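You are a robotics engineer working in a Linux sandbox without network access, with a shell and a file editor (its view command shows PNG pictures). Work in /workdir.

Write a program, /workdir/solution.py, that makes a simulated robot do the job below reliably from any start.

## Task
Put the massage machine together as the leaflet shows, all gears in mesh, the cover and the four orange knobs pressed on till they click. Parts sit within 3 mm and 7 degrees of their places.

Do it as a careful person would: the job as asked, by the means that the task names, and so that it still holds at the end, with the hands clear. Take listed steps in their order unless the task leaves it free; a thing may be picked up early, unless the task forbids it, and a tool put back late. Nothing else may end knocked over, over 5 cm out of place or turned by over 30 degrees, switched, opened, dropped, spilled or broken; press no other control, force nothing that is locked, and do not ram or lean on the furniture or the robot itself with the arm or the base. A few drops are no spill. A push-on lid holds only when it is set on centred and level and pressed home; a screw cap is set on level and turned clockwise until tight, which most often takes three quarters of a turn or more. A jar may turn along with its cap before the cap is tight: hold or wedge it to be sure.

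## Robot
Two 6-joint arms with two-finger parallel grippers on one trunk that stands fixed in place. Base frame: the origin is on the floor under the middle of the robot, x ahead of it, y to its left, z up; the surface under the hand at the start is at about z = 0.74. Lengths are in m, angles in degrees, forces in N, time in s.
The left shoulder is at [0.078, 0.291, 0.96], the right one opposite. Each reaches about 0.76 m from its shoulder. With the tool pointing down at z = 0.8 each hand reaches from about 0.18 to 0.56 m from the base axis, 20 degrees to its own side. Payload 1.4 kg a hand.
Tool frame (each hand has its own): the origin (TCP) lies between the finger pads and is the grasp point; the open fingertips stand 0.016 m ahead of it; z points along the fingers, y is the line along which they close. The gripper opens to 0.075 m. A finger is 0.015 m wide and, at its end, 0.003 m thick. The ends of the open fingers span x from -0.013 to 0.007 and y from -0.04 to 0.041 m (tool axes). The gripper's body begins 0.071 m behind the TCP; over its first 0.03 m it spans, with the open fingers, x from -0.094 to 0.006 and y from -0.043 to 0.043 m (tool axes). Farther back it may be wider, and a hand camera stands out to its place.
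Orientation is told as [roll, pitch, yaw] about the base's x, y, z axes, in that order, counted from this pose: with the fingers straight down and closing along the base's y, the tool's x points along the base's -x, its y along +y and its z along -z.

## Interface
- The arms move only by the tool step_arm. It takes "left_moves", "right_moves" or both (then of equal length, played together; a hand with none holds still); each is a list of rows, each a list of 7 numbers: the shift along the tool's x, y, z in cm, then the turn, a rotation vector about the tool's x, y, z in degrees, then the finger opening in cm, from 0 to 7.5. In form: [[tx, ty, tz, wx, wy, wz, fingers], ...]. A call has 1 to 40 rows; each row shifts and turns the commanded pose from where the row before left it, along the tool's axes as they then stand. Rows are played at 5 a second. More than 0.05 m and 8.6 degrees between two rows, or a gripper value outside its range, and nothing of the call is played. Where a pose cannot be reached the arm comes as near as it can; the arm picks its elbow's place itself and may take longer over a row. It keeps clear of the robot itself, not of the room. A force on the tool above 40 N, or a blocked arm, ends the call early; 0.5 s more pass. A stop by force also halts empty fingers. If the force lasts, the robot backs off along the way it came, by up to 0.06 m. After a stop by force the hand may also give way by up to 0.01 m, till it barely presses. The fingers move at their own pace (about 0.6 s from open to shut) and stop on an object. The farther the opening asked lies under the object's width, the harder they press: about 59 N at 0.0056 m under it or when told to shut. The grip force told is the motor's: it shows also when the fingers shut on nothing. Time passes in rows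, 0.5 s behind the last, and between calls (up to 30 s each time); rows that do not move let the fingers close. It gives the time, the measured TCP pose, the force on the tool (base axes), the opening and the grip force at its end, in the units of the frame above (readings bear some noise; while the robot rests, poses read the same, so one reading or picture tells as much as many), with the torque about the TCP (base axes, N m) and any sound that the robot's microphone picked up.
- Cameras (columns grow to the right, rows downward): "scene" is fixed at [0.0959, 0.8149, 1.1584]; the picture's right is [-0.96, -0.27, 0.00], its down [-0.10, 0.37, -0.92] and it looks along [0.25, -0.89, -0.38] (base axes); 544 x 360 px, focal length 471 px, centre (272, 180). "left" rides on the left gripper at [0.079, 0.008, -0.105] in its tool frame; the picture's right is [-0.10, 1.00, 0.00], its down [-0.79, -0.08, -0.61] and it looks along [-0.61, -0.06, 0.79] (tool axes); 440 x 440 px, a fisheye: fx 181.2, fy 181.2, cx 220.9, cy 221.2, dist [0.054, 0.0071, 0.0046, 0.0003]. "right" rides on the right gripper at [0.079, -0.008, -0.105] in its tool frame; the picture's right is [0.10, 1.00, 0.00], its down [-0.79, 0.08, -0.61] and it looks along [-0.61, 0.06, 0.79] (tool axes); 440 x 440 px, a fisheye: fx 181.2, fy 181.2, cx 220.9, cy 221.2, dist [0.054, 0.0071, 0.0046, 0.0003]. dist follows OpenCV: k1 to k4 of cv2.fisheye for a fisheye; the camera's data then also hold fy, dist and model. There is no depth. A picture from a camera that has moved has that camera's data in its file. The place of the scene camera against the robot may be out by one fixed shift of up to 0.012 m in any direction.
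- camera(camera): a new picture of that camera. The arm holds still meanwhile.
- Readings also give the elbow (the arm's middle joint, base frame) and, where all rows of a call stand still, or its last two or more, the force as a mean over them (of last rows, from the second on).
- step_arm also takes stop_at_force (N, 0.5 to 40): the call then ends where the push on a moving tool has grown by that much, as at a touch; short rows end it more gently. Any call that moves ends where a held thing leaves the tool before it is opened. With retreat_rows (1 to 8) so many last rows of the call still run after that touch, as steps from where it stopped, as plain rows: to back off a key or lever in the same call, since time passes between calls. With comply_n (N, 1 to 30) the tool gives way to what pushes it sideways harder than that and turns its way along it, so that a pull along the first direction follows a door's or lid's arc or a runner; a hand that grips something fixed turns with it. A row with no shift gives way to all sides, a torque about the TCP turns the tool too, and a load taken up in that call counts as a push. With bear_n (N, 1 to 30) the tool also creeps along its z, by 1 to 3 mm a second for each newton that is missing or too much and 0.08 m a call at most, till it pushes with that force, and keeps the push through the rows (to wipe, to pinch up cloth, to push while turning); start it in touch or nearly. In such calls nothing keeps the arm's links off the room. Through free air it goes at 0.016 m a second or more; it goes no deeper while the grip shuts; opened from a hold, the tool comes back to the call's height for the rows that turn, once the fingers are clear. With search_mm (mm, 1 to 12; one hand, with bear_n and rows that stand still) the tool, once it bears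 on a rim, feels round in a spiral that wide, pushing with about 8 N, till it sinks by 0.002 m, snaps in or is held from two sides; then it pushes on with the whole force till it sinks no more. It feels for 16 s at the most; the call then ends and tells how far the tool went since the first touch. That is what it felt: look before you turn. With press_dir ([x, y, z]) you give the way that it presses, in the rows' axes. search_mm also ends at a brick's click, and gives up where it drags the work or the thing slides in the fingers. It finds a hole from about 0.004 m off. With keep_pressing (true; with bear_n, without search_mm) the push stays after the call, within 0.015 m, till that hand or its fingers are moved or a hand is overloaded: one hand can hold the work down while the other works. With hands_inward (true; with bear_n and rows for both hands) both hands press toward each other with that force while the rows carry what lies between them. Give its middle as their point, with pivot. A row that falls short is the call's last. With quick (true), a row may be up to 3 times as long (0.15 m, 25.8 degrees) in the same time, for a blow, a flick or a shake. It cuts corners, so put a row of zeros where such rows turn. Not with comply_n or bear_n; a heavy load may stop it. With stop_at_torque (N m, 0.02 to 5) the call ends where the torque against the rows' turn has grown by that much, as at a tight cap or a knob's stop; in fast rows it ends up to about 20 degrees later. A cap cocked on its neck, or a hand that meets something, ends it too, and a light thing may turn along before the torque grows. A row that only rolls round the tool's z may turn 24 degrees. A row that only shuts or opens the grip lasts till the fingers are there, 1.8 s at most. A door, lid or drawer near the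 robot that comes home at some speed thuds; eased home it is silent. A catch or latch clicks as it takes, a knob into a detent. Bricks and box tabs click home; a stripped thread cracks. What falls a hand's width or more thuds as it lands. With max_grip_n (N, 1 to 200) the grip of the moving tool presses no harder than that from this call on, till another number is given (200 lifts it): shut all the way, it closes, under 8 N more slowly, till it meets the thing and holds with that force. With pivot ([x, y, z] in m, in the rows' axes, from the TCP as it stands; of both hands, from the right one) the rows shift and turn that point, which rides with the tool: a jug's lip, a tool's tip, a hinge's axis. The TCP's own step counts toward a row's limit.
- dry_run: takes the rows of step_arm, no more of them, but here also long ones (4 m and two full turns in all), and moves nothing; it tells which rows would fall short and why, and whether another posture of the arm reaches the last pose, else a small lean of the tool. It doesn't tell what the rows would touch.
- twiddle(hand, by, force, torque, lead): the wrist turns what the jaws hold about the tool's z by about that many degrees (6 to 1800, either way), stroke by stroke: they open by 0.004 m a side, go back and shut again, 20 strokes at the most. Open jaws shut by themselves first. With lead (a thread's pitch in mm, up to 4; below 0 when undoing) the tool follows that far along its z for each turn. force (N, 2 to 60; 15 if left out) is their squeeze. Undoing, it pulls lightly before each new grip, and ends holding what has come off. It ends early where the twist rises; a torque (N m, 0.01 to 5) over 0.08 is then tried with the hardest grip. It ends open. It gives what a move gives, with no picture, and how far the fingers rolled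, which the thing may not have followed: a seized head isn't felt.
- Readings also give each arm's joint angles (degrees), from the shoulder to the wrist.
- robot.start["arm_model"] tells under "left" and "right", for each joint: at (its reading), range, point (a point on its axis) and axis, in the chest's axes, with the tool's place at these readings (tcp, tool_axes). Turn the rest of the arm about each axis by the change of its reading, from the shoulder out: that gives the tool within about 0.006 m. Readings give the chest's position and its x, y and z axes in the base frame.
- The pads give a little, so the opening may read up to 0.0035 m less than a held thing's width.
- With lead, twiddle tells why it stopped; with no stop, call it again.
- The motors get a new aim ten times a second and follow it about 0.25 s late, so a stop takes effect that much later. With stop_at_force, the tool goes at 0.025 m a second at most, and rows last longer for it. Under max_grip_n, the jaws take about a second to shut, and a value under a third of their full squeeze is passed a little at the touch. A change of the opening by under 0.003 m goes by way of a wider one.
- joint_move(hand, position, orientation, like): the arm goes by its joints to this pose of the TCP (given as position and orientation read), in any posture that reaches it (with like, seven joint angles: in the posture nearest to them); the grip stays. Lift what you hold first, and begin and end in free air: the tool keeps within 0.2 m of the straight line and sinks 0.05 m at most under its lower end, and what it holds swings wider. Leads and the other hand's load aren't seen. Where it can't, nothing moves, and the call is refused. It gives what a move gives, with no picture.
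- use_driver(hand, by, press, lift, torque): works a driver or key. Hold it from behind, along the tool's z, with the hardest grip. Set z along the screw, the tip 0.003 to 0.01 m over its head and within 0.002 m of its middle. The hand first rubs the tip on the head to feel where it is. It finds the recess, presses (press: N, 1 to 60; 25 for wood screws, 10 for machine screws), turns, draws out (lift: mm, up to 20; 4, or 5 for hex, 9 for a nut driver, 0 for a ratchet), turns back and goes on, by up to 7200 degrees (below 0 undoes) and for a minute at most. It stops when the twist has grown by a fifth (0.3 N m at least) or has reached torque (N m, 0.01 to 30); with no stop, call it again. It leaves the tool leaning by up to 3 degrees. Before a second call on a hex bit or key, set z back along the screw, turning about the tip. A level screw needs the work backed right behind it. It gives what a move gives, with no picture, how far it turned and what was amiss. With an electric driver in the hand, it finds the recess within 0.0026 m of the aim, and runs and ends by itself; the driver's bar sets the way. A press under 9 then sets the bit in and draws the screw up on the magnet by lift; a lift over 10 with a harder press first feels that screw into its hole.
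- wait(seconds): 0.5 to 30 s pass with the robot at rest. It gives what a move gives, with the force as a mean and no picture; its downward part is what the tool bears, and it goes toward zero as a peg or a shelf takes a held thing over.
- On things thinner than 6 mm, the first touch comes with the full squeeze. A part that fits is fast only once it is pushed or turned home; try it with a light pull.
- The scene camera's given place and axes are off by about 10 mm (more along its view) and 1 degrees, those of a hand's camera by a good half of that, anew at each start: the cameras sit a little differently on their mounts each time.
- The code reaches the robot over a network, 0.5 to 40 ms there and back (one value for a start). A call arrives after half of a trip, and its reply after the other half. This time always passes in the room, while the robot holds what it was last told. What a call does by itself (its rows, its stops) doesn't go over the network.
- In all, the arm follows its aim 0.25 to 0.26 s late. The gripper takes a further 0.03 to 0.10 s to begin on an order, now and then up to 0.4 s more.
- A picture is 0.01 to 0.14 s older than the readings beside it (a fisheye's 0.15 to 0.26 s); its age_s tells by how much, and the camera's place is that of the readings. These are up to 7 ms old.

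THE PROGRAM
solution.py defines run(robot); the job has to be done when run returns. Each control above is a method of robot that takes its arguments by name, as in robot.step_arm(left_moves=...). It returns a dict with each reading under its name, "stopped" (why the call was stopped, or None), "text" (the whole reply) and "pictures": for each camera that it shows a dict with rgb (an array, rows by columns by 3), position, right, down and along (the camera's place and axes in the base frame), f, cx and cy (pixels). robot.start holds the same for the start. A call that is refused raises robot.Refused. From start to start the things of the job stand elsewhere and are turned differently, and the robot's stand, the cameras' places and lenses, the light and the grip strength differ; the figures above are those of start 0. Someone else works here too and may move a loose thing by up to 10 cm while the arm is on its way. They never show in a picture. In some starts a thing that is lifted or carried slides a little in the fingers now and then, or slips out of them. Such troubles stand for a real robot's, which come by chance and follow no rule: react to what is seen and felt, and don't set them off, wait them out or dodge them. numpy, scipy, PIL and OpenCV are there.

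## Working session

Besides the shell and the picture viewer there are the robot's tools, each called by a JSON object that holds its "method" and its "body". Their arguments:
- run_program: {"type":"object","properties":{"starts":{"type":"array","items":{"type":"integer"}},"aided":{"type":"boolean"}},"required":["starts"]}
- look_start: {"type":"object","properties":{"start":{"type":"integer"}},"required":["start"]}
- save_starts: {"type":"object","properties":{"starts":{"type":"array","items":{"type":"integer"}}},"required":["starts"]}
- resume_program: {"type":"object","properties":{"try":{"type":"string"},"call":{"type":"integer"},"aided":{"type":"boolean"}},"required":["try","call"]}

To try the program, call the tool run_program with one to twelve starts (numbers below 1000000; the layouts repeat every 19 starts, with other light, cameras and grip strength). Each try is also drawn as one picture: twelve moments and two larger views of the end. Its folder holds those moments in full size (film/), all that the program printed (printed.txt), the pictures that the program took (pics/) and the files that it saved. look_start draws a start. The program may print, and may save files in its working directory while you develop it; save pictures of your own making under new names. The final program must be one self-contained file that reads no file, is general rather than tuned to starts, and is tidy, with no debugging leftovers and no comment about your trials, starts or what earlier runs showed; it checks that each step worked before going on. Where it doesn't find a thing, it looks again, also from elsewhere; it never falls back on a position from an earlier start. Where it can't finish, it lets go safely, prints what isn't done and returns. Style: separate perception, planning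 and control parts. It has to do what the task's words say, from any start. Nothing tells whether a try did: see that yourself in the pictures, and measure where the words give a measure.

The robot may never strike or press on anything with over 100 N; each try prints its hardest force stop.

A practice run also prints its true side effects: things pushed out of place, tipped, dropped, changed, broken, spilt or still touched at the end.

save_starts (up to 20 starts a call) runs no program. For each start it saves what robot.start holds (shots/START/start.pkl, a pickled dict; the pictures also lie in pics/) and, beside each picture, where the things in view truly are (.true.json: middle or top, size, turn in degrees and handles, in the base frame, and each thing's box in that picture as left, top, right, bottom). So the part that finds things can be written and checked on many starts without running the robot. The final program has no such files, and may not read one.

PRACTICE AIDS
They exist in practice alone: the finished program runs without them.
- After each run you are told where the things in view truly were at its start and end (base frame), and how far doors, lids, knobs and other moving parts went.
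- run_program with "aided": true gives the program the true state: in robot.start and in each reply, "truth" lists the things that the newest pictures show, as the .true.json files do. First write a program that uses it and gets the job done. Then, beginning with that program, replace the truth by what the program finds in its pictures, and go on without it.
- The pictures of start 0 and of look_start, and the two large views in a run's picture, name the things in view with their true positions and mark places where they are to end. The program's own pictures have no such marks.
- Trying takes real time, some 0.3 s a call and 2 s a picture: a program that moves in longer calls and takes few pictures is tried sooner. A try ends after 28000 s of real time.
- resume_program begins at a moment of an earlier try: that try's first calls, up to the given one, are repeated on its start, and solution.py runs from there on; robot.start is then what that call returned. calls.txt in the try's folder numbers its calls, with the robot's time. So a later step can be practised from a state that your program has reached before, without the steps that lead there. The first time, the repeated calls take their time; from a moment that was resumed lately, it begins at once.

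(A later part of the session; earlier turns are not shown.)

```bash
cd /workdir; ls; wc -l src/*.py; cat build.sh; for d in runs/017_start*; do echo "== $d"; tail -n 12 $d/dev.txt | cut -c1-220; done
```

```text
build.sh
dev
pics
runs
shots
solution.py
src
start0
tmp
    8 src/00_head.py
  152 src/10_geometry.py
  202 src/20_edges.py
  114 src/25_solids.py
   65 src/30_shapes.py
  185 src/35_finding.py
  105 src/40_calibration.py
  136 src/45_scene.py
  266 src/50_planning.py
  200 src/60_control.py
  204 src/70_job.py
 1637 total
#!/bin/bash
# ./build.sh [experiment.py]: concatenates src/*.py (plus dev harness and experiment) into solution.py
cd /workdir
python - "$@" <<'P'
import glob,sys
parts=[open(f).read().rstrip('\n') for f in sorted(glob.glob('src/*.py'))]
lib='\n\n\n'.join(parts)+'\n'
open('dev/lib.py','w').write(lib)
extra=[open(f).read() for f in (['dev/harness.py']+sys.argv[1:] if sys.argv[1:] else [])]
open('solution.py','w').write('\n\n'.join([lib]+extra))
P
== runs/017_start0
  #64 look est [ 0.9 -0.1  8.4 -0.2 -0.1  0. ] true [ 1.1 -0.8  9.4  0.   1. ] F [5.4 5.2 0.1] w12.6
  #64 held est [ 0.9  0.1  8.5  0.  -0.2 -0. ] true [ 1.1 -0.8  9.4  0.   1. ] F [5.4 5.2 0.1] w12.6
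  #65 trim [ 0.  -0.8 -8. ] -> [-0.3 -0.1 -7.7] [0.2 0.1 1. ] n 1
  #67 bear6 est [ 0.1  0.3 -1.1  0.1 -0.1 -1.1] true  F [3.7 3.7 0. ] w12.6
  #68 look est [ 0.2  0.4 -0.4  0.1 -0.1 -1.1] true [ 0.1  0.2  0.4 -1.   0. ] F [3.7 3.7 0. ] w12.6
  home? felt -1.1 seen [ 0.1  0.   0.3  0.1 -0.1 -0.1]
DONE motor attempt 0 [-0.1 -0.2  0.6  0.3 -0.1 -1. ]
  #75 loose True [553.2 238.2] 18 true-est [-0.3  0.2 -0.5  0.3  0. ]
#75 t103 PICK idler left lean 0 heading 93 width 16 cost 1.1 
  #77 loose True [553.5 237.4] 18 true-est [-1.1 -0.  -0.5  0.1  0. ]
  #80 trim [-2.3  0.7  0.3] -> [-0.8 -0.2 -3.3] [-0.3 -0.1  0.1] n 2
Not done: the idler was not gripped
== runs/017_start10
  #66 held est [ 2.   1.  15.1 -0.   0.2 -0.3] true [ 0.1  3.2 13.4  0.   0. ] F [1.1 0.4 1.5] w12.5
  #69 trim [ 1.1 -1.9 -1.4] -> [-0.4  0.1 -2.5] [-0.4  0.   0.1] n 3
  #71 bear6 est [ 0.9 -1.6  2.2  0.3  0.3  0.1] true  F [ 0.   0.3 -0.4] w12.5
  #73 bear6w est [ 2.2 -1.5  1.2  0.   0.2 -0.1] true  F [-0.9 -0.5  1.3] w12.5
  #74 look est [ 1.2 -1.7  2.   0.1  0.1 -0.1] true [0.1 0.2 0.4 0.  0. ] F [-0.9 -0.5  1.3] w12.5
  home? felt 1.2 seen [ 0.1 -0.1  0.9 -0.   0.  -0.7]
DONE motor attempt 0 [-0.   0.2  1.1 -0.1 -0.2 -0.1]
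  #80 loose True [ 484.2 -172. ] -1 true-est [ 0.1 -0.7 -0.5 -0.1  0. ]
#80 t99 PICK idler right lean 0 heading -1 width 16 cost 1.0 
  #82 loose True [ 484.1 -171.7] -1 true-est [ 0.5 -0.7 -0.5 -0.2  0. ]
  #84 trim [-2.5 -1.  -2.9] -> [-0.4  0.1 -5.7] [0.  0.2 0.1] n 1
Not done: the idler was not gripped
== runs/017_start13
  #45 look est [ 0.   0.5 16.6 -0.2 -0.1  0.1] true [-0.  -0.2 17.4  0.   1. ] F [0.9 1.5 1.1] w51.2
  #45 held est [-0.   0.5 16.9 -0.2 -0.1  0.2] true [-0.  -0.2 17.4  0.   1. ] F [0.9 1.5 1.1] w51.2
  #45 trim [ 0.5 -0.   0.4] -> [ 0.5 -0.   0.4] [-0.1 -0.2 -0.2] n 0
  #47 bear6 est [ 0.7 -0.3  0.2  0.   0.2  0.3] true  F [-2.1 -2.6  0.5] w51.2
  #48 look est [ 0.6 -0.4  0.6  0.1  0.1  0.2] true [-0.  -0.2  0.4  0.   1. ] F [-2.1 -2.6  0.5] w51.2
  home? felt 0.2 seen [-0.  -0.2  0.9 -0.3  0.   0.1]
DONE battery attempt 0 [-0.2  0.3  0.6 -0.1 -0.  -0.1]
  #55 loose True [552.7 194.1] 8 true-est [ 0.3 -0.7  0.  -0.9  0. ]
#55 t76 PICK motor left lean 20 heading 6 width 14 cost 1.2 
  #57 loose True [553.6 194. ] 7 true-est [ 0.2 -1.6  0.  -0.4  0. ]
  #59 trim [-1.9  0.3 -0.5] -> [-1.1 -0.2 -2.1] [0.1 0.4 0.3] n 1
Not done: the motor was not gripped
== runs/017_start18
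  #210 held est [-2.   2.2 25.5  1.   1.2 -0.4] true [-0.8  3.2 25.3  0.3  1. ] F [ 3.7  3.5 -0.3] w21.8
  #212 look est [ 0.7 -2.5 14.1  0.1  0.2 -0.2] true [ 2.  -2.  14.3  0.3  1. ] F [-0.4  1.4  1.5] w21.8
  #212 held est [ 0.8 -2.5 13.7 -0.  -0.2 -0.2] true [ 2.  -2.  14.3  0.3  1. ] F [-0.4  1.4  1.5] w21.8
  #215 trim [ 2.5  0.9 -1.3] -> [-0.5 -0.2 -3.8] [-0.6  0.2 -0.4] n 3
  #217 bear6 est [-0.2  0.9 -0.6  0.6  0.   0.6] true  F [ 0.1 -0.3 -0.2] w21.8
  #218 look est [-0.7  0.8 -0.9  0.6 -0.   0.5] true [ 0.1  1.1 -0.7  0.3  0. ] F [ 0.1 -0.3 -0.2] w21.8
  home? felt -0.6 seen [ 0.1  0.3 -1.8  0.5 -0.   0.8]
DONE disc attempt 0 [ 0.1  0.4 -1.5  0.4  0.3  0.6]
  #225 loose True [223.9 313.5] 77 true-est [ 1.3 -1.7  0.  -1.5  0. ]
#225 t257 PICK disc left lean 0 heading 32 width 22.5 cost 1.0 
  #227 loose False [223.9 313.5] 77 true-est [ 1.3 -1.7  0.  -1.5  0. ]
Not done: the disc is not between the fingers
== runs/017_start3
  #74 look est [-0.   1.4 15.9 -0.1  0.   0.1] true [-0.9  1.8 15.4  2.   0. ] F [0.4 0.5 1.3] w12.6
  #74 held est [ 0.1  1.4 15.7 -0.1  0.1  0.2] true [-0.9  1.8 15.4  2.   0. ] F [0.4 0.5 1.3] w12.6
  #76 trim [ 1.4 -0.1 -0.8] -> [ 0.4 -0.2 -4.1] [ 0.1  0.1 -0.2] n 2
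  #78 bear6 est [-0.9 -1.8 -0.3  0.2 -0.6  0.2] true  F [ 0.7 -0.6  0.6] w12.6
  #79 look est [ 0.2 -1.   0.4  0.2 -0.5  0.2] true [-1.  -1.2  0.4  2.   0. ] F [ 0.7 -0.6  0.6] w12.6
  home? felt -0.3 seen [-0.   0.5  1.  -0.2  0.2  0.4]
DONE motor attempt 0 [ 0.   0.5  0.8 -0.4  0.4  0.8]
  #85 loose True [467.3 226.3] 18 true-est [-2.7 -1.9 -0.5  0.8  0. ]
#85 t121 PICK idler left lean 0 heading -86 width 16 cost 1.0 
  #87 loose True [467.4 226.4] 18 true-est [-2.6 -2.  -0.5  0.7  0. ]
  #89 trim [-1.4 -0.5 -0.9] -> [-0.7  0.9 -2.2] [-0.1  0.4  0. ] n 1
Not done: the idler was not gripped
== runs/017_start8
stock [('bat', 509, -268), ('mot', 479, -25), ('idl', 453, 202), ('idl', 506, -331), ('dri', 470, -182), ('dri', 466, 107), ('cov', 349, -378), ('dis', 347, 119), ('dis', 235, 130), ('kno', 249, 234), ('kno', 284, -212),
  #31 loose True [ 509.3 -269.3] 110 true-est [-10.4  -3.4   0.    0.3   0. ]
#31 t47 PICK battery right lean 0 heading 20 width 52 cost 0.6 
  #33 loose False [ 509.3 -269.3] 110 true-est [-10.4  -3.4   0.    0.3   0. ]
Not done: the battery is not between the fingers
```

```bash
cd /workdir; cat src/70_job.py; cat dev/harness.py
```

```text
# ----------------------------------------------------------------------------
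# The job: look round, then fetch, put in and check one part after the other
# ----------------------------------------------------------------------------
SURVEY = ((40, 50, 930, 20, 0), (-20, 170, 890, -25, 0), (60, 330, 900, -20, 15), (130, 170, 890, 15, 25),
          (110, 0, 880, 35, 20), (10, -40, 860, -30, 5))  # ahead of and beside the machine, height, yaw, lean


class Job:
    def __init__(self, robot):
        self.scene = Scene()
        self.planner = Planner(self.scene)
        self.rig = Rig(robot, self.scene.calibration)
        self.steps = leaflet_steps()
        self.parked = set()

    def look(self, arm, search=False):
        """Takes a picture and learns from the machine in it. Gives the picture and whether the machine was seen."""
        picture = arm.picture()
        clear = picture.without(arm.load.hulls(arm.tool)) if arm.load else picture
        seen = self.scene.track_machine(clear, arm) or (search and self.scene.search_machine(clear, arm))
        picture.pose = self.scene.calibration.camera(arm.hand, arm.q, arm.play)
        return picture, seen

    def go(self, arm, target):
        arm.move(*(self.planner.route(arm, target) if self.scene.leaflet is not None else [target]))

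    def make_way(self, arm):
        """Parks the other arm."""
        for other in self.rig.arms.values():
            if other is not arm and other.hand not in self.parked:
                self.go(other, tool_pose((270, 420 * SIDE[other.hand], 950)))
                self.parked.add(other.hand)

    def travel(self, arm, target):
        self.make_way(arm)
        self.parked.discard(arm.hand)
        self.go(arm, target)

    def survey(self):
        scene, views = self.scene, []
        for arm in self.rig.arms.values():
            views.append((self.look(arm, search=True)[0], arm.hand, arm.q, arm.play))
        for hand, arm in self.rig.arms.items():
            for ahead, beside, z, yaw, lean in SURVEY:
                at = scene.housing[:3, 3] + (ahead, SIDE[hand] * beside, z - TABLE)
                azimuth = np.arctan2(*(at - shoulder_of(hand))[1::-1])
                self.travel(arm, self.planner.within_reach(hand, tool_pose(at, azimuth + SIDE[hand] * yaw * DEG, lean * DEG)))
                views.append((self.look(arm, search=True)[0], hand, arm.q, arm.play))
        if not scene.machine_found:
            raise Trouble("the housing was not found")
        for picture, *posture in views:
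            picture.pose = scene.calibration.camera(*posture)
        pictures = [view[0] for view in views]
        scene.leaflet = find_leaflet(pictures)
        scene.take_stock(pictures, KINDS)

    def choose(self, seat, parts):
        """The best plan for one of these parts that the robot finds clear of its own body."""
        plans = sorted((plan for part in parts for plan in self.planner.ranked(part, seat)[:40]),
                       key=lambda plan: plan.cost + 0.3 * (plan.hand in self.parked))
        for plan in plans:
            arm = self.rig.arms[plan.hand]
            self.make_way(arm)
            if arm.can_pass(self.planner.outline(plan)):
                return plan
        raise Trouble(f"no {seat.kind.name} is within reach")

    def approach(self, seat):
        """Brings a hand over a part whose place has just been seen. Gives the plan."""
        for _ in range(4):
            plan = self.choose(seat, [part for part in self.scene.loose if part.kind is seat.kind])
            arm, part, before = self.rig.arms[plan.hand], plan.part, plan.part.place
            arm.asked_opening = plan.grip.wide
            self.travel(arm, self.planner.within_reach(arm.hand, shift(z=part.kind.solid.height + 22) @ plan.grasp()))
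            picture, _ = self.look(arm)
            if self.scene.see_loose(picture, part, False):
                moved = change(before, part.place)
                if np.linalg.norm(moved[:2]) < 12 and (part.kind is not DRIVE or abs(wrap(moved[5], DRIVE.period)) < 0.15):
                    return plan
            elif not self.scene.seek_loose(picture, part):
                raise Trouble(f"the {part.kind.name} is gone")
        raise Trouble("no steady view")

    def pick(self, plan):
        arm, part, scene = self.rig.arms[plan.hand], plan.part, self.scene
        arm.straight(shift(z=12) @ plan.grasp())
        picture, _ = self.look(arm)
        if not scene.see_loose(picture, part, part.kind is not DRIVE):
            raise Trouble(f"the {part.kind.name} is not between the fingers")
        for _ in range(3):
            arm.straight(plan.grasp())
            if (arm.tool - plan.grasp())[2, 3] < 1.5:
                break
        arm.trim(plan.grasp(), 1.5)
        arm.grip(0)
        if abs(arm.opening + 1 - plan.grip.width) > 3:
            raise Trouble(f"the {part.kind.name} was not gripped")
        scene.loose.remove(part)
        part.place, arm.load = inv(arm.tool) @ part.place, part
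        scene.see_gripped(self.look(arm)[0], arm)
        arm.straight(shift(z=30) @ arm.tool)

    def let_go(self, arm, grip):
        part, arm.load = arm.load, None
        part.place = arm.tool @ part.place
        above = shift(z=part.kind.solid.height - grip.tip + 16) @ arm.tool
        for _ in range(3):
            try:
                arm.grip(self.planner.release_opening(arm, grip))
                arm.straight(above)
                break
            except Slipped:
                continue
        return part

    def set_down(self, plan):
        arm = self.rig.arms[plan.hand]
        stop = plan.stops[self.planner.best_turn(arm.hand, plan.grip, arm.load.place, plan.stops) or 0]
        self.travel(arm, shift(z=25) @ stop @ inv(arm.load.place))
        self.scene.see_held(self.look(arm)[0], arm)
        arm.straight(shift(z=5) @ stop @ inv(arm.load.place))
        arm.bear(3)
        part = self.let_go(arm, plan.grip)
        part.place = upright(part.place)
        self.scene.loose.append(part)

    def held_over(self, arm, goal):
        """Where the held part's foot is against its goal, in the housing's axes."""
        return (inv(self.scene.housing) @ arm.tool @ arm.load.place - goal)[:3, 3]

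    def tool_over(self, arm, goal, height, aside=(0, 0)):
        return self.scene.housing @ shift(*aside, height) @ goal @ inv(arm.load.place)

    def line_up(self, arm, goal, height, aside=(0, 0)):
        arm.straight(self.tool_over(arm, goal, height, aside))
        self.scene.see_held(self.look(arm)[0], arm)
        arm.trim(self.tool_over(arm, goal, height, aside), 0.7)

    def wiggle(self, arm, force):
        """Presses while the held part is led round a small circle and turned to and fro."""
        foot = pose(at=(arm.tool @ arm.load.place)[:3, 3])
        turn = {IDLER: 6, DRIVE: 4, DISC: 5}.get(arm.load.kind, 1.5) * DEG
        moves = [flat(4 * np.cos(a), 4 * np.sin(a), turn * np.sin(a / 2), 0) for a in np.linspace(0, 4 * np.pi, 15)]
        arm.bear(force, 20, [foot @ move @ inv(foot) for move in moves + [np.eye(4)]])

    def is_home(self, arm, goal):
        felt = self.held_over(arm, goal)[2]
        place = self.scene.see_in_seat(self.look(arm)[0], arm.load.kind, goal)
        print("  home? felt", round(felt, 1), "seen", None if place is None else change(goal, place) * (1, 1, 1, 57.3, 57.3, 57.3))
        return felt < 2.5 if place is None else felt < 6 and place[2, 3] - goal[2, 3] < 2.5

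    def put_in(self, plan):
        arm, scene, seat = self.rig.arms[plan.hand], self.scene, plan.seat
        kind, depth = seat.kind, DEPTH[seat.kind]
        goals = alike(kind, seat.goal())
        index = self.planner.best_turn(arm.hand, plan.grip, arm.load.place, [scene.housing @ goal for goal in goals])
        if index is None:
            raise Trouble(f"the {kind.name} cannot be put in as it is held")
        goal = self.goal = goals[index]
        hover = 42 if kind is COVER else max(62 - goal[2, 3], depth + 20)
        self.travel(arm, self.tool_over(arm, goal, hover))
        scene.see_held(self.look(arm, search=True)[0], arm)
        if kind is COVER:
            self.line_up(arm, goal, 31)
        aside, clicks = np.zeros(2), self.rig.clicks
        for attempt in range(6):
            if self.held_over(arm, goal)[2] > depth + 26 or attempt:
                arm.straight(self.tool_over(arm, goal, depth + 18))
            self.line_up(arm, goal, depth + 5, aside)
            arm.bear(6)
            touch = self.held_over(arm, goal)
            if touch[2] > 2 and self.rig.clicks == clicks:
                self.wiggle(arm, 6)
            if kind in (COVER, KNOB) and self.held_over(arm, goal)[2] < depth - 2:
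                arm.bear(12 if self.rig.clicks > clicks else 28)
            if self.is_home(arm, goal) and (self.rig.clicks > clicks or kind not in (COVER, KNOB)):
                break
            aside = np.clip(aside - 0.6 * touch[:2], -2.5, 2.5)
            arm.straight(shift(z=depth + 4 - self.held_over(arm, goal)[2]) @ arm.tool)
        else:
            raise Trouble(f"the {kind.name} does not go in")
        part = self.let_go(arm, plan.grip)
        part.place, seat.part = goal, part
        scene.mounted.append(part)
        place = scene.see_in_seat(self.look(arm)[0], kind, goal)
        print("DONE", kind.name, "attempt", attempt, None if place is None else change(goal, place) * (1, 1, 1, 57.3, 57.3, 57.3))
        if place is not None and kind is not KNOB:
            part.place = goal @ pose(rot_z(yaw_of(inv(goal) @ place)))

    def assemble(self):
        for seat in [seat for step in self.steps for seat in step]:
            while seat.part is None:
                plan = self.approach(seat)
                self.pick(plan)
                self.set_down(plan) if plan.stops else self.put_in(plan)


def run(robot):
    job = Job(robot)
    try:
        job.survey()
        job.assemble()
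    except Trouble as trouble:
        print("Not done:", trouble)
import pickle, os, time, traceback, builtins
np.set_printoptions(precision=1,suppress=True,linewidth=200)
def print(*a,**k):
    with open('dev.txt','a') as f: builtins.print(*a,**k,file=f)
U=np.array([1,1,1,57.3,57.3,57.3])
class Logged:
    def __init__(s,robot): s._r=robot; s.start=robot.start; s.Refused=robot.Refused; s.log=[('start',{},robot.start)]; s.notes=[]
    def __getattr__(s,name):
        if name.startswith('__'): raise AttributeError(name)
        def f(**k):
            r=getattr(s._r,name)(**k); s.log.append((name,k,r))
            extra={a:b for a,b in r.items() if not a.startswith(('left_','right_','chest','left joints','right joints')) and a not in('text','time','pictures','truth','taken') and not a.startswith('stopped in') and b is not None}
            if name!='dry_run' and extra or name=='dry_run' and 'would fall' in r['text']: print(f"  #{len(s.log)-1} t{r.get('time')}",name,{a:b for a,b in k.items() if 'moves' not in a and a!='press_dir'},str(extra)[:230])
            return r
        return f
    def note(s,**k): s.notes.append(dict(k,call=len(s.log)-1))
    def save(s): pickle.dump((s.log,s.notes),open('log.pkl','wb'))
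WORD={'battery':'battery','motor':'motor','idler':'idler','drive gear':'drive','cover':'cover','disc':'disc','knob':'knob'}
def true_rel(job,kind,near):
    "true place of the part of this kind nearest to `near` (housing frame)"
    T=job.rig.reply.get('truth') or []
    H=[t for t in T if 'housing' in t['name']]
    if H: job.trueH=flat(H[0]['centre'][0]*1e3,H[0]['centre'][1]*1e3,H[0]['yaw']*DEG)
    if not T or not hasattr(job,'trueH'): return None
    C=[(apply(inv(job.trueH),np.array(t['centre'])*1e3)-(0,0,t['size'][2]*500),t) for t in T if WORD[kind.name] in t['name']]
    if not C: return None
    c,t=min(C,key=lambda c:np.linalg.norm(c[0]-near[:3,3]))
    return np.r_[c-near[:3,3],wrap(t['yaw']*DEG-yaw_of(job.trueH)-yaw_of(near),kind.period)/DEG,t['tilt']]
def wrap_method(cls,name,after=None,before=None):
    old=getattr(cls,name)
    def new(self,*a,**k):
        if before: before(self,*a,**k)
        r=old(self,*a,**k)
        if after: after(self,r,*a,**k)
        return r
    setattr(cls,name,new)
JOB=[None]
def ncall(): return len(JOB[0].rig.robot.log)-1
def held_line(job,arm,tag):
    g=getattr(job,'goal',None)
    if arm.load is None or g is None: return
    m=inv(job.scene.housing)@arm.tool@arm.load.place
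    e=np.r_[m[:3,3]-g[:3,3],change(pose(g[:3,:3]),pose(m[:3,:3]))[3:]/DEG]
    print(f'  #{ncall()} {tag} est',e,'true',true_rel(job,arm.load.kind,g) if tag[:4] in('look','held') else '','F',np.array(arm._value('wrist_force')),'w%.1f'%arm.opening)
def after_look(job,r,arm,*a,**k):
    job.rig.robot.note(kind='look',hand=arm.hand,q=arm.q,play=arm.play,pose=r[0].pose,tool=arm.tool,housing=job.scene.housing,seen=r[1],opening=arm.opening,gains=arm.gains,
        load=arm.load and (arm.load.kind.name,arm.load.place),mounted=[(p.kind.name,p.place) for p in job.scene.mounted],loose=[(p.kind.name,p.place) for p in job.scene.loose])
    held_line(job,arm,'look' if r[1] else 'look(no machine)')
wrap_method(Job,'look',after_look)
wrap_method(Scene,'see_held',lambda s,r,p,arm:held_line(JOB[0],arm,'held' if r else 'held(not seen)'))
wrap_method(Scene,'see_gripped',lambda s,r,p,arm:print(f'  #{ncall()} gripped',r,'w%.1f'%arm.opening,arm.load.place[:3,3]))
wrap_method(Scene,'see_loose',lambda s,r,p,part,k:print(f'  #{ncall()} loose',r,part.place[:2,3],round(yaw_of(part.place)/DEG),'true-est',true_rel(JOB[0],part.kind,inv(s.housing)@part.place)))
wrap_method(Scene,'take_stock',lambda s,r,*a:print('stock',[(p.kind.name[:3],*p.place[:2,3].round().astype(int).tolist()) for p in s.loose],'housing',s.housing[:2,3],round(yaw_of(s.housing)/DEG),'missing',[k.name for k in KINDS if s.missing(k)]))
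wrap_method(Arm,'trim',lambda arm,r,tool,*a,**k:print(f'  #{ncall()} trim',arm.miss0,'->',(arm.tool@shift(z=16)-tool@shift(z=16))[:3,3],change(tool,arm.tool)[3:]/DEG,'n',ncall()-arm.n0),
    lambda arm,tool,*a,**k:arm.__dict__.update(n0=ncall(),miss0=(arm.tool@shift(z=16)-tool@shift(z=16))[:3,3]))
wrap_method(Arm,'bear',lambda arm,r,*a,**k:held_line(JOB[0],arm,'bear%g%s'%(a[0],'w' if len(a)>2 else '')))
def before_pick(job,plan):
    job.goal=None
    print(f"#{ncall()} t{job.rig.reply['time']:.0f} PICK {plan.part.kind.name} {plan.hand} lean {plan.lean/DEG:.0f} heading {wrap(plan.heading)/DEG:.0f} width {plan.grip.width} cost {plan.cost:.1f}",'via table' if plan.stops else '')
wrap_method(Job,'pick',None,before_pick)
wrap_method(Job,'__init__',lambda job,r,*a:JOB.__setitem__(0,job))
_run=run
def run(robot):
    robot=Logged(robot)
    try: _run(robot)
    except Exception: print(traceback.format_exc());builtins.print('CRASH')
    finally: robot.save()
```

```bash
cd /workdir; cat src/00_head.py src/10_geometry.py src/20_edges.py
```

```text
"""Assembles the massage machine with two arms and their hand cameras."""
import copy
import functools
import itertools

import cv2
import numpy as np
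from scipy.spatial.transform import Rotation
# ----------------------------------------------------------------------------
# Geometry and kinematics (lengths in mm, angles in radians, poses as 4 x 4)
# ----------------------------------------------------------------------------
DEG = np.pi / 180
SIDE = {"left": 1, "right": -1}
DOWN = np.diag([-1.0, 1.0, -1.0])
TABLE = 740.0
WRIST_TO_TCP = np.array([44.0, 0.0, 166.3])
JOINT_LOW = np.radians([-140, -88, -65, -178, -88, -118])
JOINT_HIGH = np.radians([140, 118, 85, -2, 88, 118])


def rot_x(a):
    c, s = np.cos(a), np.sin(a)
    return np.array([[1, 0, 0], [0, c, -s], [0, s, c]])


def rot_y(a):
    c, s = np.cos(a), np.sin(a)
    return np.array([[c, 0, s], [0, 1, 0], [-s, 0, c]])


def rot_z(a):
    c, s = np.cos(a), np.sin(a)
    return np.array([[c, -s, 0], [s, c, 0], [0, 0, 1]])


def pose(rot=None, at=(0, 0, 0)):
    m = np.eye(4)
    if rot is not None:
        m[:3, :3] = rot
    m[:3, 3] = at
    return m


def shift(x=0.0, y=0.0, z=0.0):
    return pose(at=(x, y, z))


def flat(x, y, yaw=0.0, z=TABLE):
    return pose(rot_z(yaw), (x, y, z))


def inv(m):
    return pose(m[:3, :3].T, -m[:3, :3].T @ m[:3, 3])


def apply(m, points):
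    return np.asarray(points, float) @ m[:3, :3].T + m[:3, 3]


def nudge(d):
    """Pose from a shift and a rotation vector."""
    return pose(cv2.Rodrigues(np.array(d[3:], float))[0], d[:3])


def change(a, b):
    """Shift and rotation vector that lead from pose a to pose b, in a's axes."""
    m = inv(a) @ b
    sine = np.array([m[2, 1] - m[1, 2], m[0, 2] - m[2, 0], m[1, 0] - m[0, 1]]) / 2
    size = np.linalg.norm(sine)
    angle = np.arctan2(size, (np.trace(m) - 2) / 2)
    turn = sine * angle / max(size, 1e-15) if angle < 3 else Rotation.from_matrix(m[:3, :3]).as_rotvec()
    return np.concatenate([m[:3, 3], turn])


def between(a, b, u):
    return a @ nudge(change(a, b) * u)


def covariance(spread):
    return np.diag(np.square(spread, dtype=float)) if np.ndim(spread) == 1 else spread


def doubt_at(frame, spread):
    """Covariance of a pose whose doubt is given along and about the axes of a frame fixed to it."""
    r, carry = frame[:3, :3], np.zeros((6, 6))
    carry[:3, :3] = carry[3:, 3:] = r
    carry[:3, 3:] = np.cross(frame[:3, 3], r.T).T
    return carry @ covariance(spread) @ carry.T


def tilt_of(m):
    return np.arccos(np.clip(m[2, 2], -1, 1))


def yaw_of(m):
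    return np.arctan2(m[1, 0], m[0, 0])


def wrap(a, period=2 * np.pi):
    return (a + period / 2) % period - period / 2


def unit(v):
    return v / np.linalg.norm(v, axis=-1, keepdims=True)


def tool_pose(at, yaw=0.0, lean=0.0):
    """Fingers down; with lean they point outward, about the line along which they close."""
    return pose(rot_z(yaw) @ rot_y(-lean) @ DOWN, at)


def shoulder_of(hand):
    return np.array([60.0, 300 * SIDE[hand], 960])


def links(hand, q):
    """Frames of the six joints and of the tool."""
    steps = (pose(rot_z(q[0]), shoulder_of(hand)), pose(rot_y(q[1]), (20, 0, 0)),
             pose(rot_y(q[2]), (0, 0, 264)), pose(rot_y(q[3]), (245, 0, 60)),
             pose(rot_x(q[4]), (0, 0, -74)), pose(rot_z(q[5])), pose(DOWN, DOWN @ WRIST_TO_TCP))
    return list(itertools.accumulate(steps, np.matmul))


def forward(hand, q):
    return links(hand, q)[-1]


def inverse(hand, tool):
    """Joint angles for a tool pose, or None where the arm is too short."""
    w = apply(tool, -WRIST_TO_TCP) - shoulder_of(hand)
    azimuth = np.arctan2(w[1], w[0])
    m = rot_z(-azimuth) @ tool[:3, :3] @ DOWN
    pitch = np.arctan2(m[0, 2], m[2, 2])
    out, up = np.hypot(w[0], w[1]) - 20 + 74 * np.sin(pitch), w[2] + 74 * np.cos(pitch)
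    upper, fore = 264.0, np.hypot(245, 60)
    c = (out ** 2 + up ** 2 - upper ** 2 - fore ** 2) / (2 * upper * fore)
    if abs(c) > 1:
        return None
    bend = np.arccos(c)
    shoulder = np.arctan2(out, up) - np.arctan2(fore * np.sin(bend), upper + fore * c)
    elbow = bend - np.pi / 2 + np.arctan2(60, 245)
    return np.array([azimuth, shoulder, elbow, pitch - shoulder - elbow,
                     -np.arcsin(np.clip(m[1, 2], -1, 1)), np.arctan2(m[1, 0], m[1, 1])])


def joint_room(q):
    """Angle left to the nearest end of a joint's range."""
    return -1.0 if q is None else min((q - JOINT_LOW).min(), (JOINT_HIGH - q).min())


def gravity_torques(frames):
    """Rough torque of the arm's own weight at each joint, in N m."""
    at = [f[:3, 3] for f in frames]
    masses = ((1.0, (at[1] + at[2]) / 2, 1), (1.0, (at[2] + at[3]) / 2, 2), (0.4, at[3], 3),
              (0.4, at[4], 4), (0.7, apply(frames[5], (0, 0, -70)), 5))
    torques = np.zeros(6)
    for j, column in enumerate((2, 1, 1, 1, 0, 2)):
        arm = sum(m * (p - at[j]) for m, p, k in masses if k >= j) * 9.81e-3
        torques[j] = frames[j][1, column] * arm[0] - frames[j][0, column] * arm[1]
    return torques
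# ----------------------------------------------------------------------------
# Perception: pictures, and fitting the edges of a shape to them
# ----------------------------------------------------------------------------
STEP, RIDGE, VALLEY, LIGHT, DARK, COOL, WARM, RED, NONE = range(9)  # how an edge looks, going inward
WIDE = ((8, 4), (5, 2), (3, 1), (2, 0.6))  # search range and tolerance of each pass, in pixels
NARROW = WIDE[1:]
WIDEST = ((12, 6),) + WIDE


class Picture:
    """A fisheye picture with its lens; `pose` is where the camera is believed to be."""

    def __init__(self, data, gains=(1, 1, 1)):
        u, _, v = np.linalg.svd(np.c_[data["right"], data["down"], data["along"]])
        self.told = pose(u @ v, np.array(data["position"]) * 1000)
        self.pose = self.told
        self.focal, self.dist = data["f"], np.array(data["dist"])
        self.centre = np.array([data["cx"], data["cy"]])
        self.rgb = cv2.GaussianBlur(np.asarray(data["rgb"], np.float32), (0, 0), 0.5) * np.float32(gains)
        rows, cols = np.indices(self.rgb.shape[:2])
        self.size = len(rows)
        self.inside = np.hypot(cols - (self.size - 1) / 2, rows - (self.size - 1) / 2) < self.size / 2 - 5
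        self.usable = self.inside.copy()

    def _stretch(self, angle):
        return np.polyval(np.r_[self.dist[::-1], 1], angle ** 2)

    def project(self, points):
        """Pixels of points given in the camera's axes."""
        r = np.hypot(points[..., 0], points[..., 1]) + 1e-12
        angle = np.arctan2(r, points[..., 2])
        return points[..., :2] * (self.focal * angle * self._stretch(angle) / r)[..., None] + self.centre

    def pixels(self, points):
        return self.project(apply(inv(self.pose), points))

    def rays(self, pixels):
        m = (np.asarray(pixels, float) - self.centre) / self.focal
        d = np.linalg.norm(m, axis=-1, keepdims=True) + 1e-12
        angle = d
        for _ in range(10):
            angle = d / self._stretch(angle)
        return np.concatenate([m * np.sin(angle) / d, np.cos(angle)], -1) @ self.pose[:3, :3].T

    def on_level(self, pixels, z):
        """Where the rays of these pixels meet a height."""
        rays = self.rays(pixels)
        return self.pose[:3, 3] + rays * (z - self.pose[2, 3]) / rays[..., 2:]

    def sample(self, pixels):
        p = np.asarray(pixels, np.float32)
        grid = p.reshape(-1, p.shape[-2], 2)
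        out = cv2.remap(self.rgb, grid, None, cv2.INTER_CUBIC, borderMode=cv2.BORDER_REPLICATE)
        return out.reshape(p.shape[:-1] + (3,))

    def shows(self, pixels):
        p = np.clip(np.rint(pixels), 0, self.size - 1).astype(int)
        return self.usable[p[..., 1], p[..., 0]]

    def steepness(self, points):
        """1 for points straight under the camera, 0 for those level with it."""
        return unit(self.pose[:3, 3] - points)[..., 2]

    def hide(self, outlines, grow=2):
        """Rules out what lies behind these polygons, given in the camera's axes."""
        mask = np.zeros(self.usable.shape, np.uint8)
        for corners in outlines:
            dense = np.linspace(corners, np.roll(corners, -1, 0), 5, endpoint=False, axis=1).reshape(-1, 3)
            cv2.fillPoly(mask, [np.rint(self.project(dense) * 16).astype(np.int32)], 1, shift=4)
        disc = cv2.getStructuringElement(cv2.MORPH_ELLIPSE, (2 * grow + 1,) * 2)
        self.usable = self.usable & (cv2.dilate(mask, disc) == 0)

    def without(self, clouds):
        """The same picture with the convex hulls of these clouds of points in the base frame ruled out."""
        outlines = []
        for cloud in clouds:
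            cloud = apply(inv(self.pose), cloud)
            outlines.append(cloud[cv2.convexHull(self.project(cloud).astype(np.float32), returnPoints=False)[:, 0]])
        other = copy.copy(self)
        other.hide(outlines)
        return other

    def table_gains(self):
        """Gains of the three colours that make the table grey."""
        points = np.stack(np.meshgrid(np.arange(250, 600, 10), np.arange(-250, 400, 10), TABLE), -1)[:, :, 0]
        pixels = self.pixels(points)
        colour = np.median(self.sample(pixels)[self.shows(pixels)], 0) + 1
        return colour.mean() / colour


def edge_candidates(picture, pixels, normals, kinds, reach, count):
    """Offsets and weights of the strongest matching edges across each point."""
    offsets = np.arange(-reach - 2.5, reach + 2.51, 0.5)
    across = pixels[:, None] + offsets[None, :, None] * normals[:, None]
    along = (normals[:, ::-1] * (1, -1))[:, None]
    colour = sum(picture.sample(across + t * along) for t in (-1.2, 0, 1.2)) / 3
    grey = colour.mean(-1)
    d = colour[:, 6:-4] - colour[:, 4:-6]
    ridge = 0.6 * (grey[:, 5:-5] - (grey[:, 1:-9] + grey[:, 9:-1]) / 2)
    light, cool = d.mean(-1), 2.5 * (d[..., 2] - d[..., 0])
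    looks = [np.sqrt((d ** 2).mean(-1)), ridge, -ridge, light, -light, cool, -cool, 0.8 * (d[..., 0] - d[..., 1])]
    row = np.arange(len(kinds))
    strength = np.stack(looks)[kinds, row]
    middle = strength[:, 1:-1]
    peaks = np.zeros_like(strength)
    peaks[:, 1:-1] = np.where((middle > strength[:, :-2]) & (middle >= strength[:, 2:]), middle, 0)
    peaks *= picture.shows(across[:, 5:-5]) / (grey[:, 5:-5] + 25)
    best = np.argsort(-peaks, 1)[:, :count]
    weights = np.clip((peaks[row[:, None], best] - 0.012) / 0.06, 0, 1)
    best = np.clip(best, 1, strength.shape[1] - 2)
    a, b, c = (strength[row[:, None], best + k] for k in (-1, 0, 1))
    return offsets[5 + best] + 0.5 * np.clip(0.5 * (a - c) / np.minimum(a - 2 * b + c, -1e-6), -0.5, 0.5), weights


class Fit:
    """A shape's pose in a camera's axes, the share of its edges found, and what they tell about the pose."""

    def __init__(self, seen):
        self.seen, self.score, self.count = seen, 0.0, 0
        self.info, self.pull = np.zeros((6, 6)), np.zeros(6)
        self.kinds, self.found = np.zeros(0, int), np.zeros(0)

    def share(self, *kinds, least=30):
        """The score of some kinds of edge alone; it is low where few of them are in view."""
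        found = self.found[np.isin(self.kinds, kinds)] if kinds else self.found
        return found.sum() / max(len(found), least)


def fit_edges(picture, seen, shape, spread, passes=WIDE, prior=None):
    """Moves a shape till its edges lie on the picture's; `spread` is the doubt about the prior pose."""
    prior = seen if prior is None else prior
    stiffness = np.linalg.inv(covariance(spread))
    fit = Fit(seen)
    for reach, tolerance in passes:
        points, tangents, kinds = shape(inv(fit.seen)[:3, 3])
        pixels = picture.project(apply(fit.seen, points))
        keep = picture.shows(pixels)
        if keep.sum() < 10:
            return Fit(seen)
        points, tangents, kinds, pixels = points[keep], tangents[keep], kinds[keep], pixels[keep]
        normals = unit(picture.project(apply(fit.seen, points + 0.1 * tangents)) - pixels)[:, ::-1] * (1, -1)
        offsets, weights = edge_candidates(picture, pixels, normals, kinds, reach, 3 if reach < 6 else 5)

        def across(moved):
            return ((picture.project(apply(fit.seen, moved)) - pixels) * normals).sum(-1)

        slope = (across(points + 0.01 * np.eye(3)[:, None]) / 0.01).T
        jacobian = np.c_[slope, np.cross(points, slope)]
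        for _ in range(4):
            errors = offsets - across(points)[:, None]
            likely = weights * np.exp(-0.5 * (errors / tolerance) ** 2)
            total = likely.sum(1) + 1e-9
            weighted = jacobian.T * (total / (total + 0.3)) / (2 * tolerance) ** 2
            fit.info, pull = weighted @ jacobian, weighted @ ((likely * errors).sum(1) / total)
            step = np.linalg.solve(fit.info + stiffness, pull - stiffness @ change(prior, fit.seen))
            fit.seen, fit.pull = fit.seen @ nudge(step), pull - fit.info @ step
        fit.kinds, fit.found = kinds, likely.max(1)
        fit.score, fit.count = fit.found.mean(), len(points)
    return fit


def best_fit(picture, guesses, shape, spread, passes=WIDE, prior=None):
    return max((fit_edges(picture, g, shape, spread, passes, prior) for g in guesses), key=lambda f: f.score)


def line(a, b, count, kind):
    a, b = np.array(a, float), np.array(b, float)
    points = a + (np.arange(count)[:, None] + 0.5) / count * (b - a)
    return points, np.tile(unit(b - a), (count, 1)), np.full(count, kind)


def arc(centre, radius, z, count, kind, start=0, end=360):
    a = np.radians(start + (end - start) * (np.arange(count) + 0.5) / count)
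    points = np.c_[centre[0] + radius * np.cos(a), centre[1] + radius * np.sin(a), np.full(count, z)]
    return points, np.c_[-np.sin(a), np.cos(a), np.zeros(count)], np.full(count, kind)


def join(curves):
    return tuple(np.concatenate(part) for part in zip(*curves))


def only(curve, keep):
    return tuple(part[keep] for part in curve)


def rounded(a, b, radius, z, kind, gap=5.0):
    """Rectangle with half sides a and b and round corners."""
    curves = []
    for turn, (u, v) in enumerate(((a, b), (b, a), (a, b), (b, a))):
        side = [line((u, radius - v, z), (u, v - radius, z), max(2, int(2 * (v - radius) / gap)), kind)]
        if radius:
            side.append(arc((u - radius, v - radius), radius, z, 5, kind, 0, 90))
        points, tangents, kinds = join(side)
        r = rot_z(turn * np.pi / 2).T
        curves.append((points @ r, tangents @ r, kinds))
    return join(curves)


def facing(curve, eye):
    """How far the upright wall under each point of an outline is turned to the eye."""
    view = unit(eye - curve[0])
    return curve[1][:, 1] * view[:, 0] - curve[1][:, 0] * view[:, 1]
```

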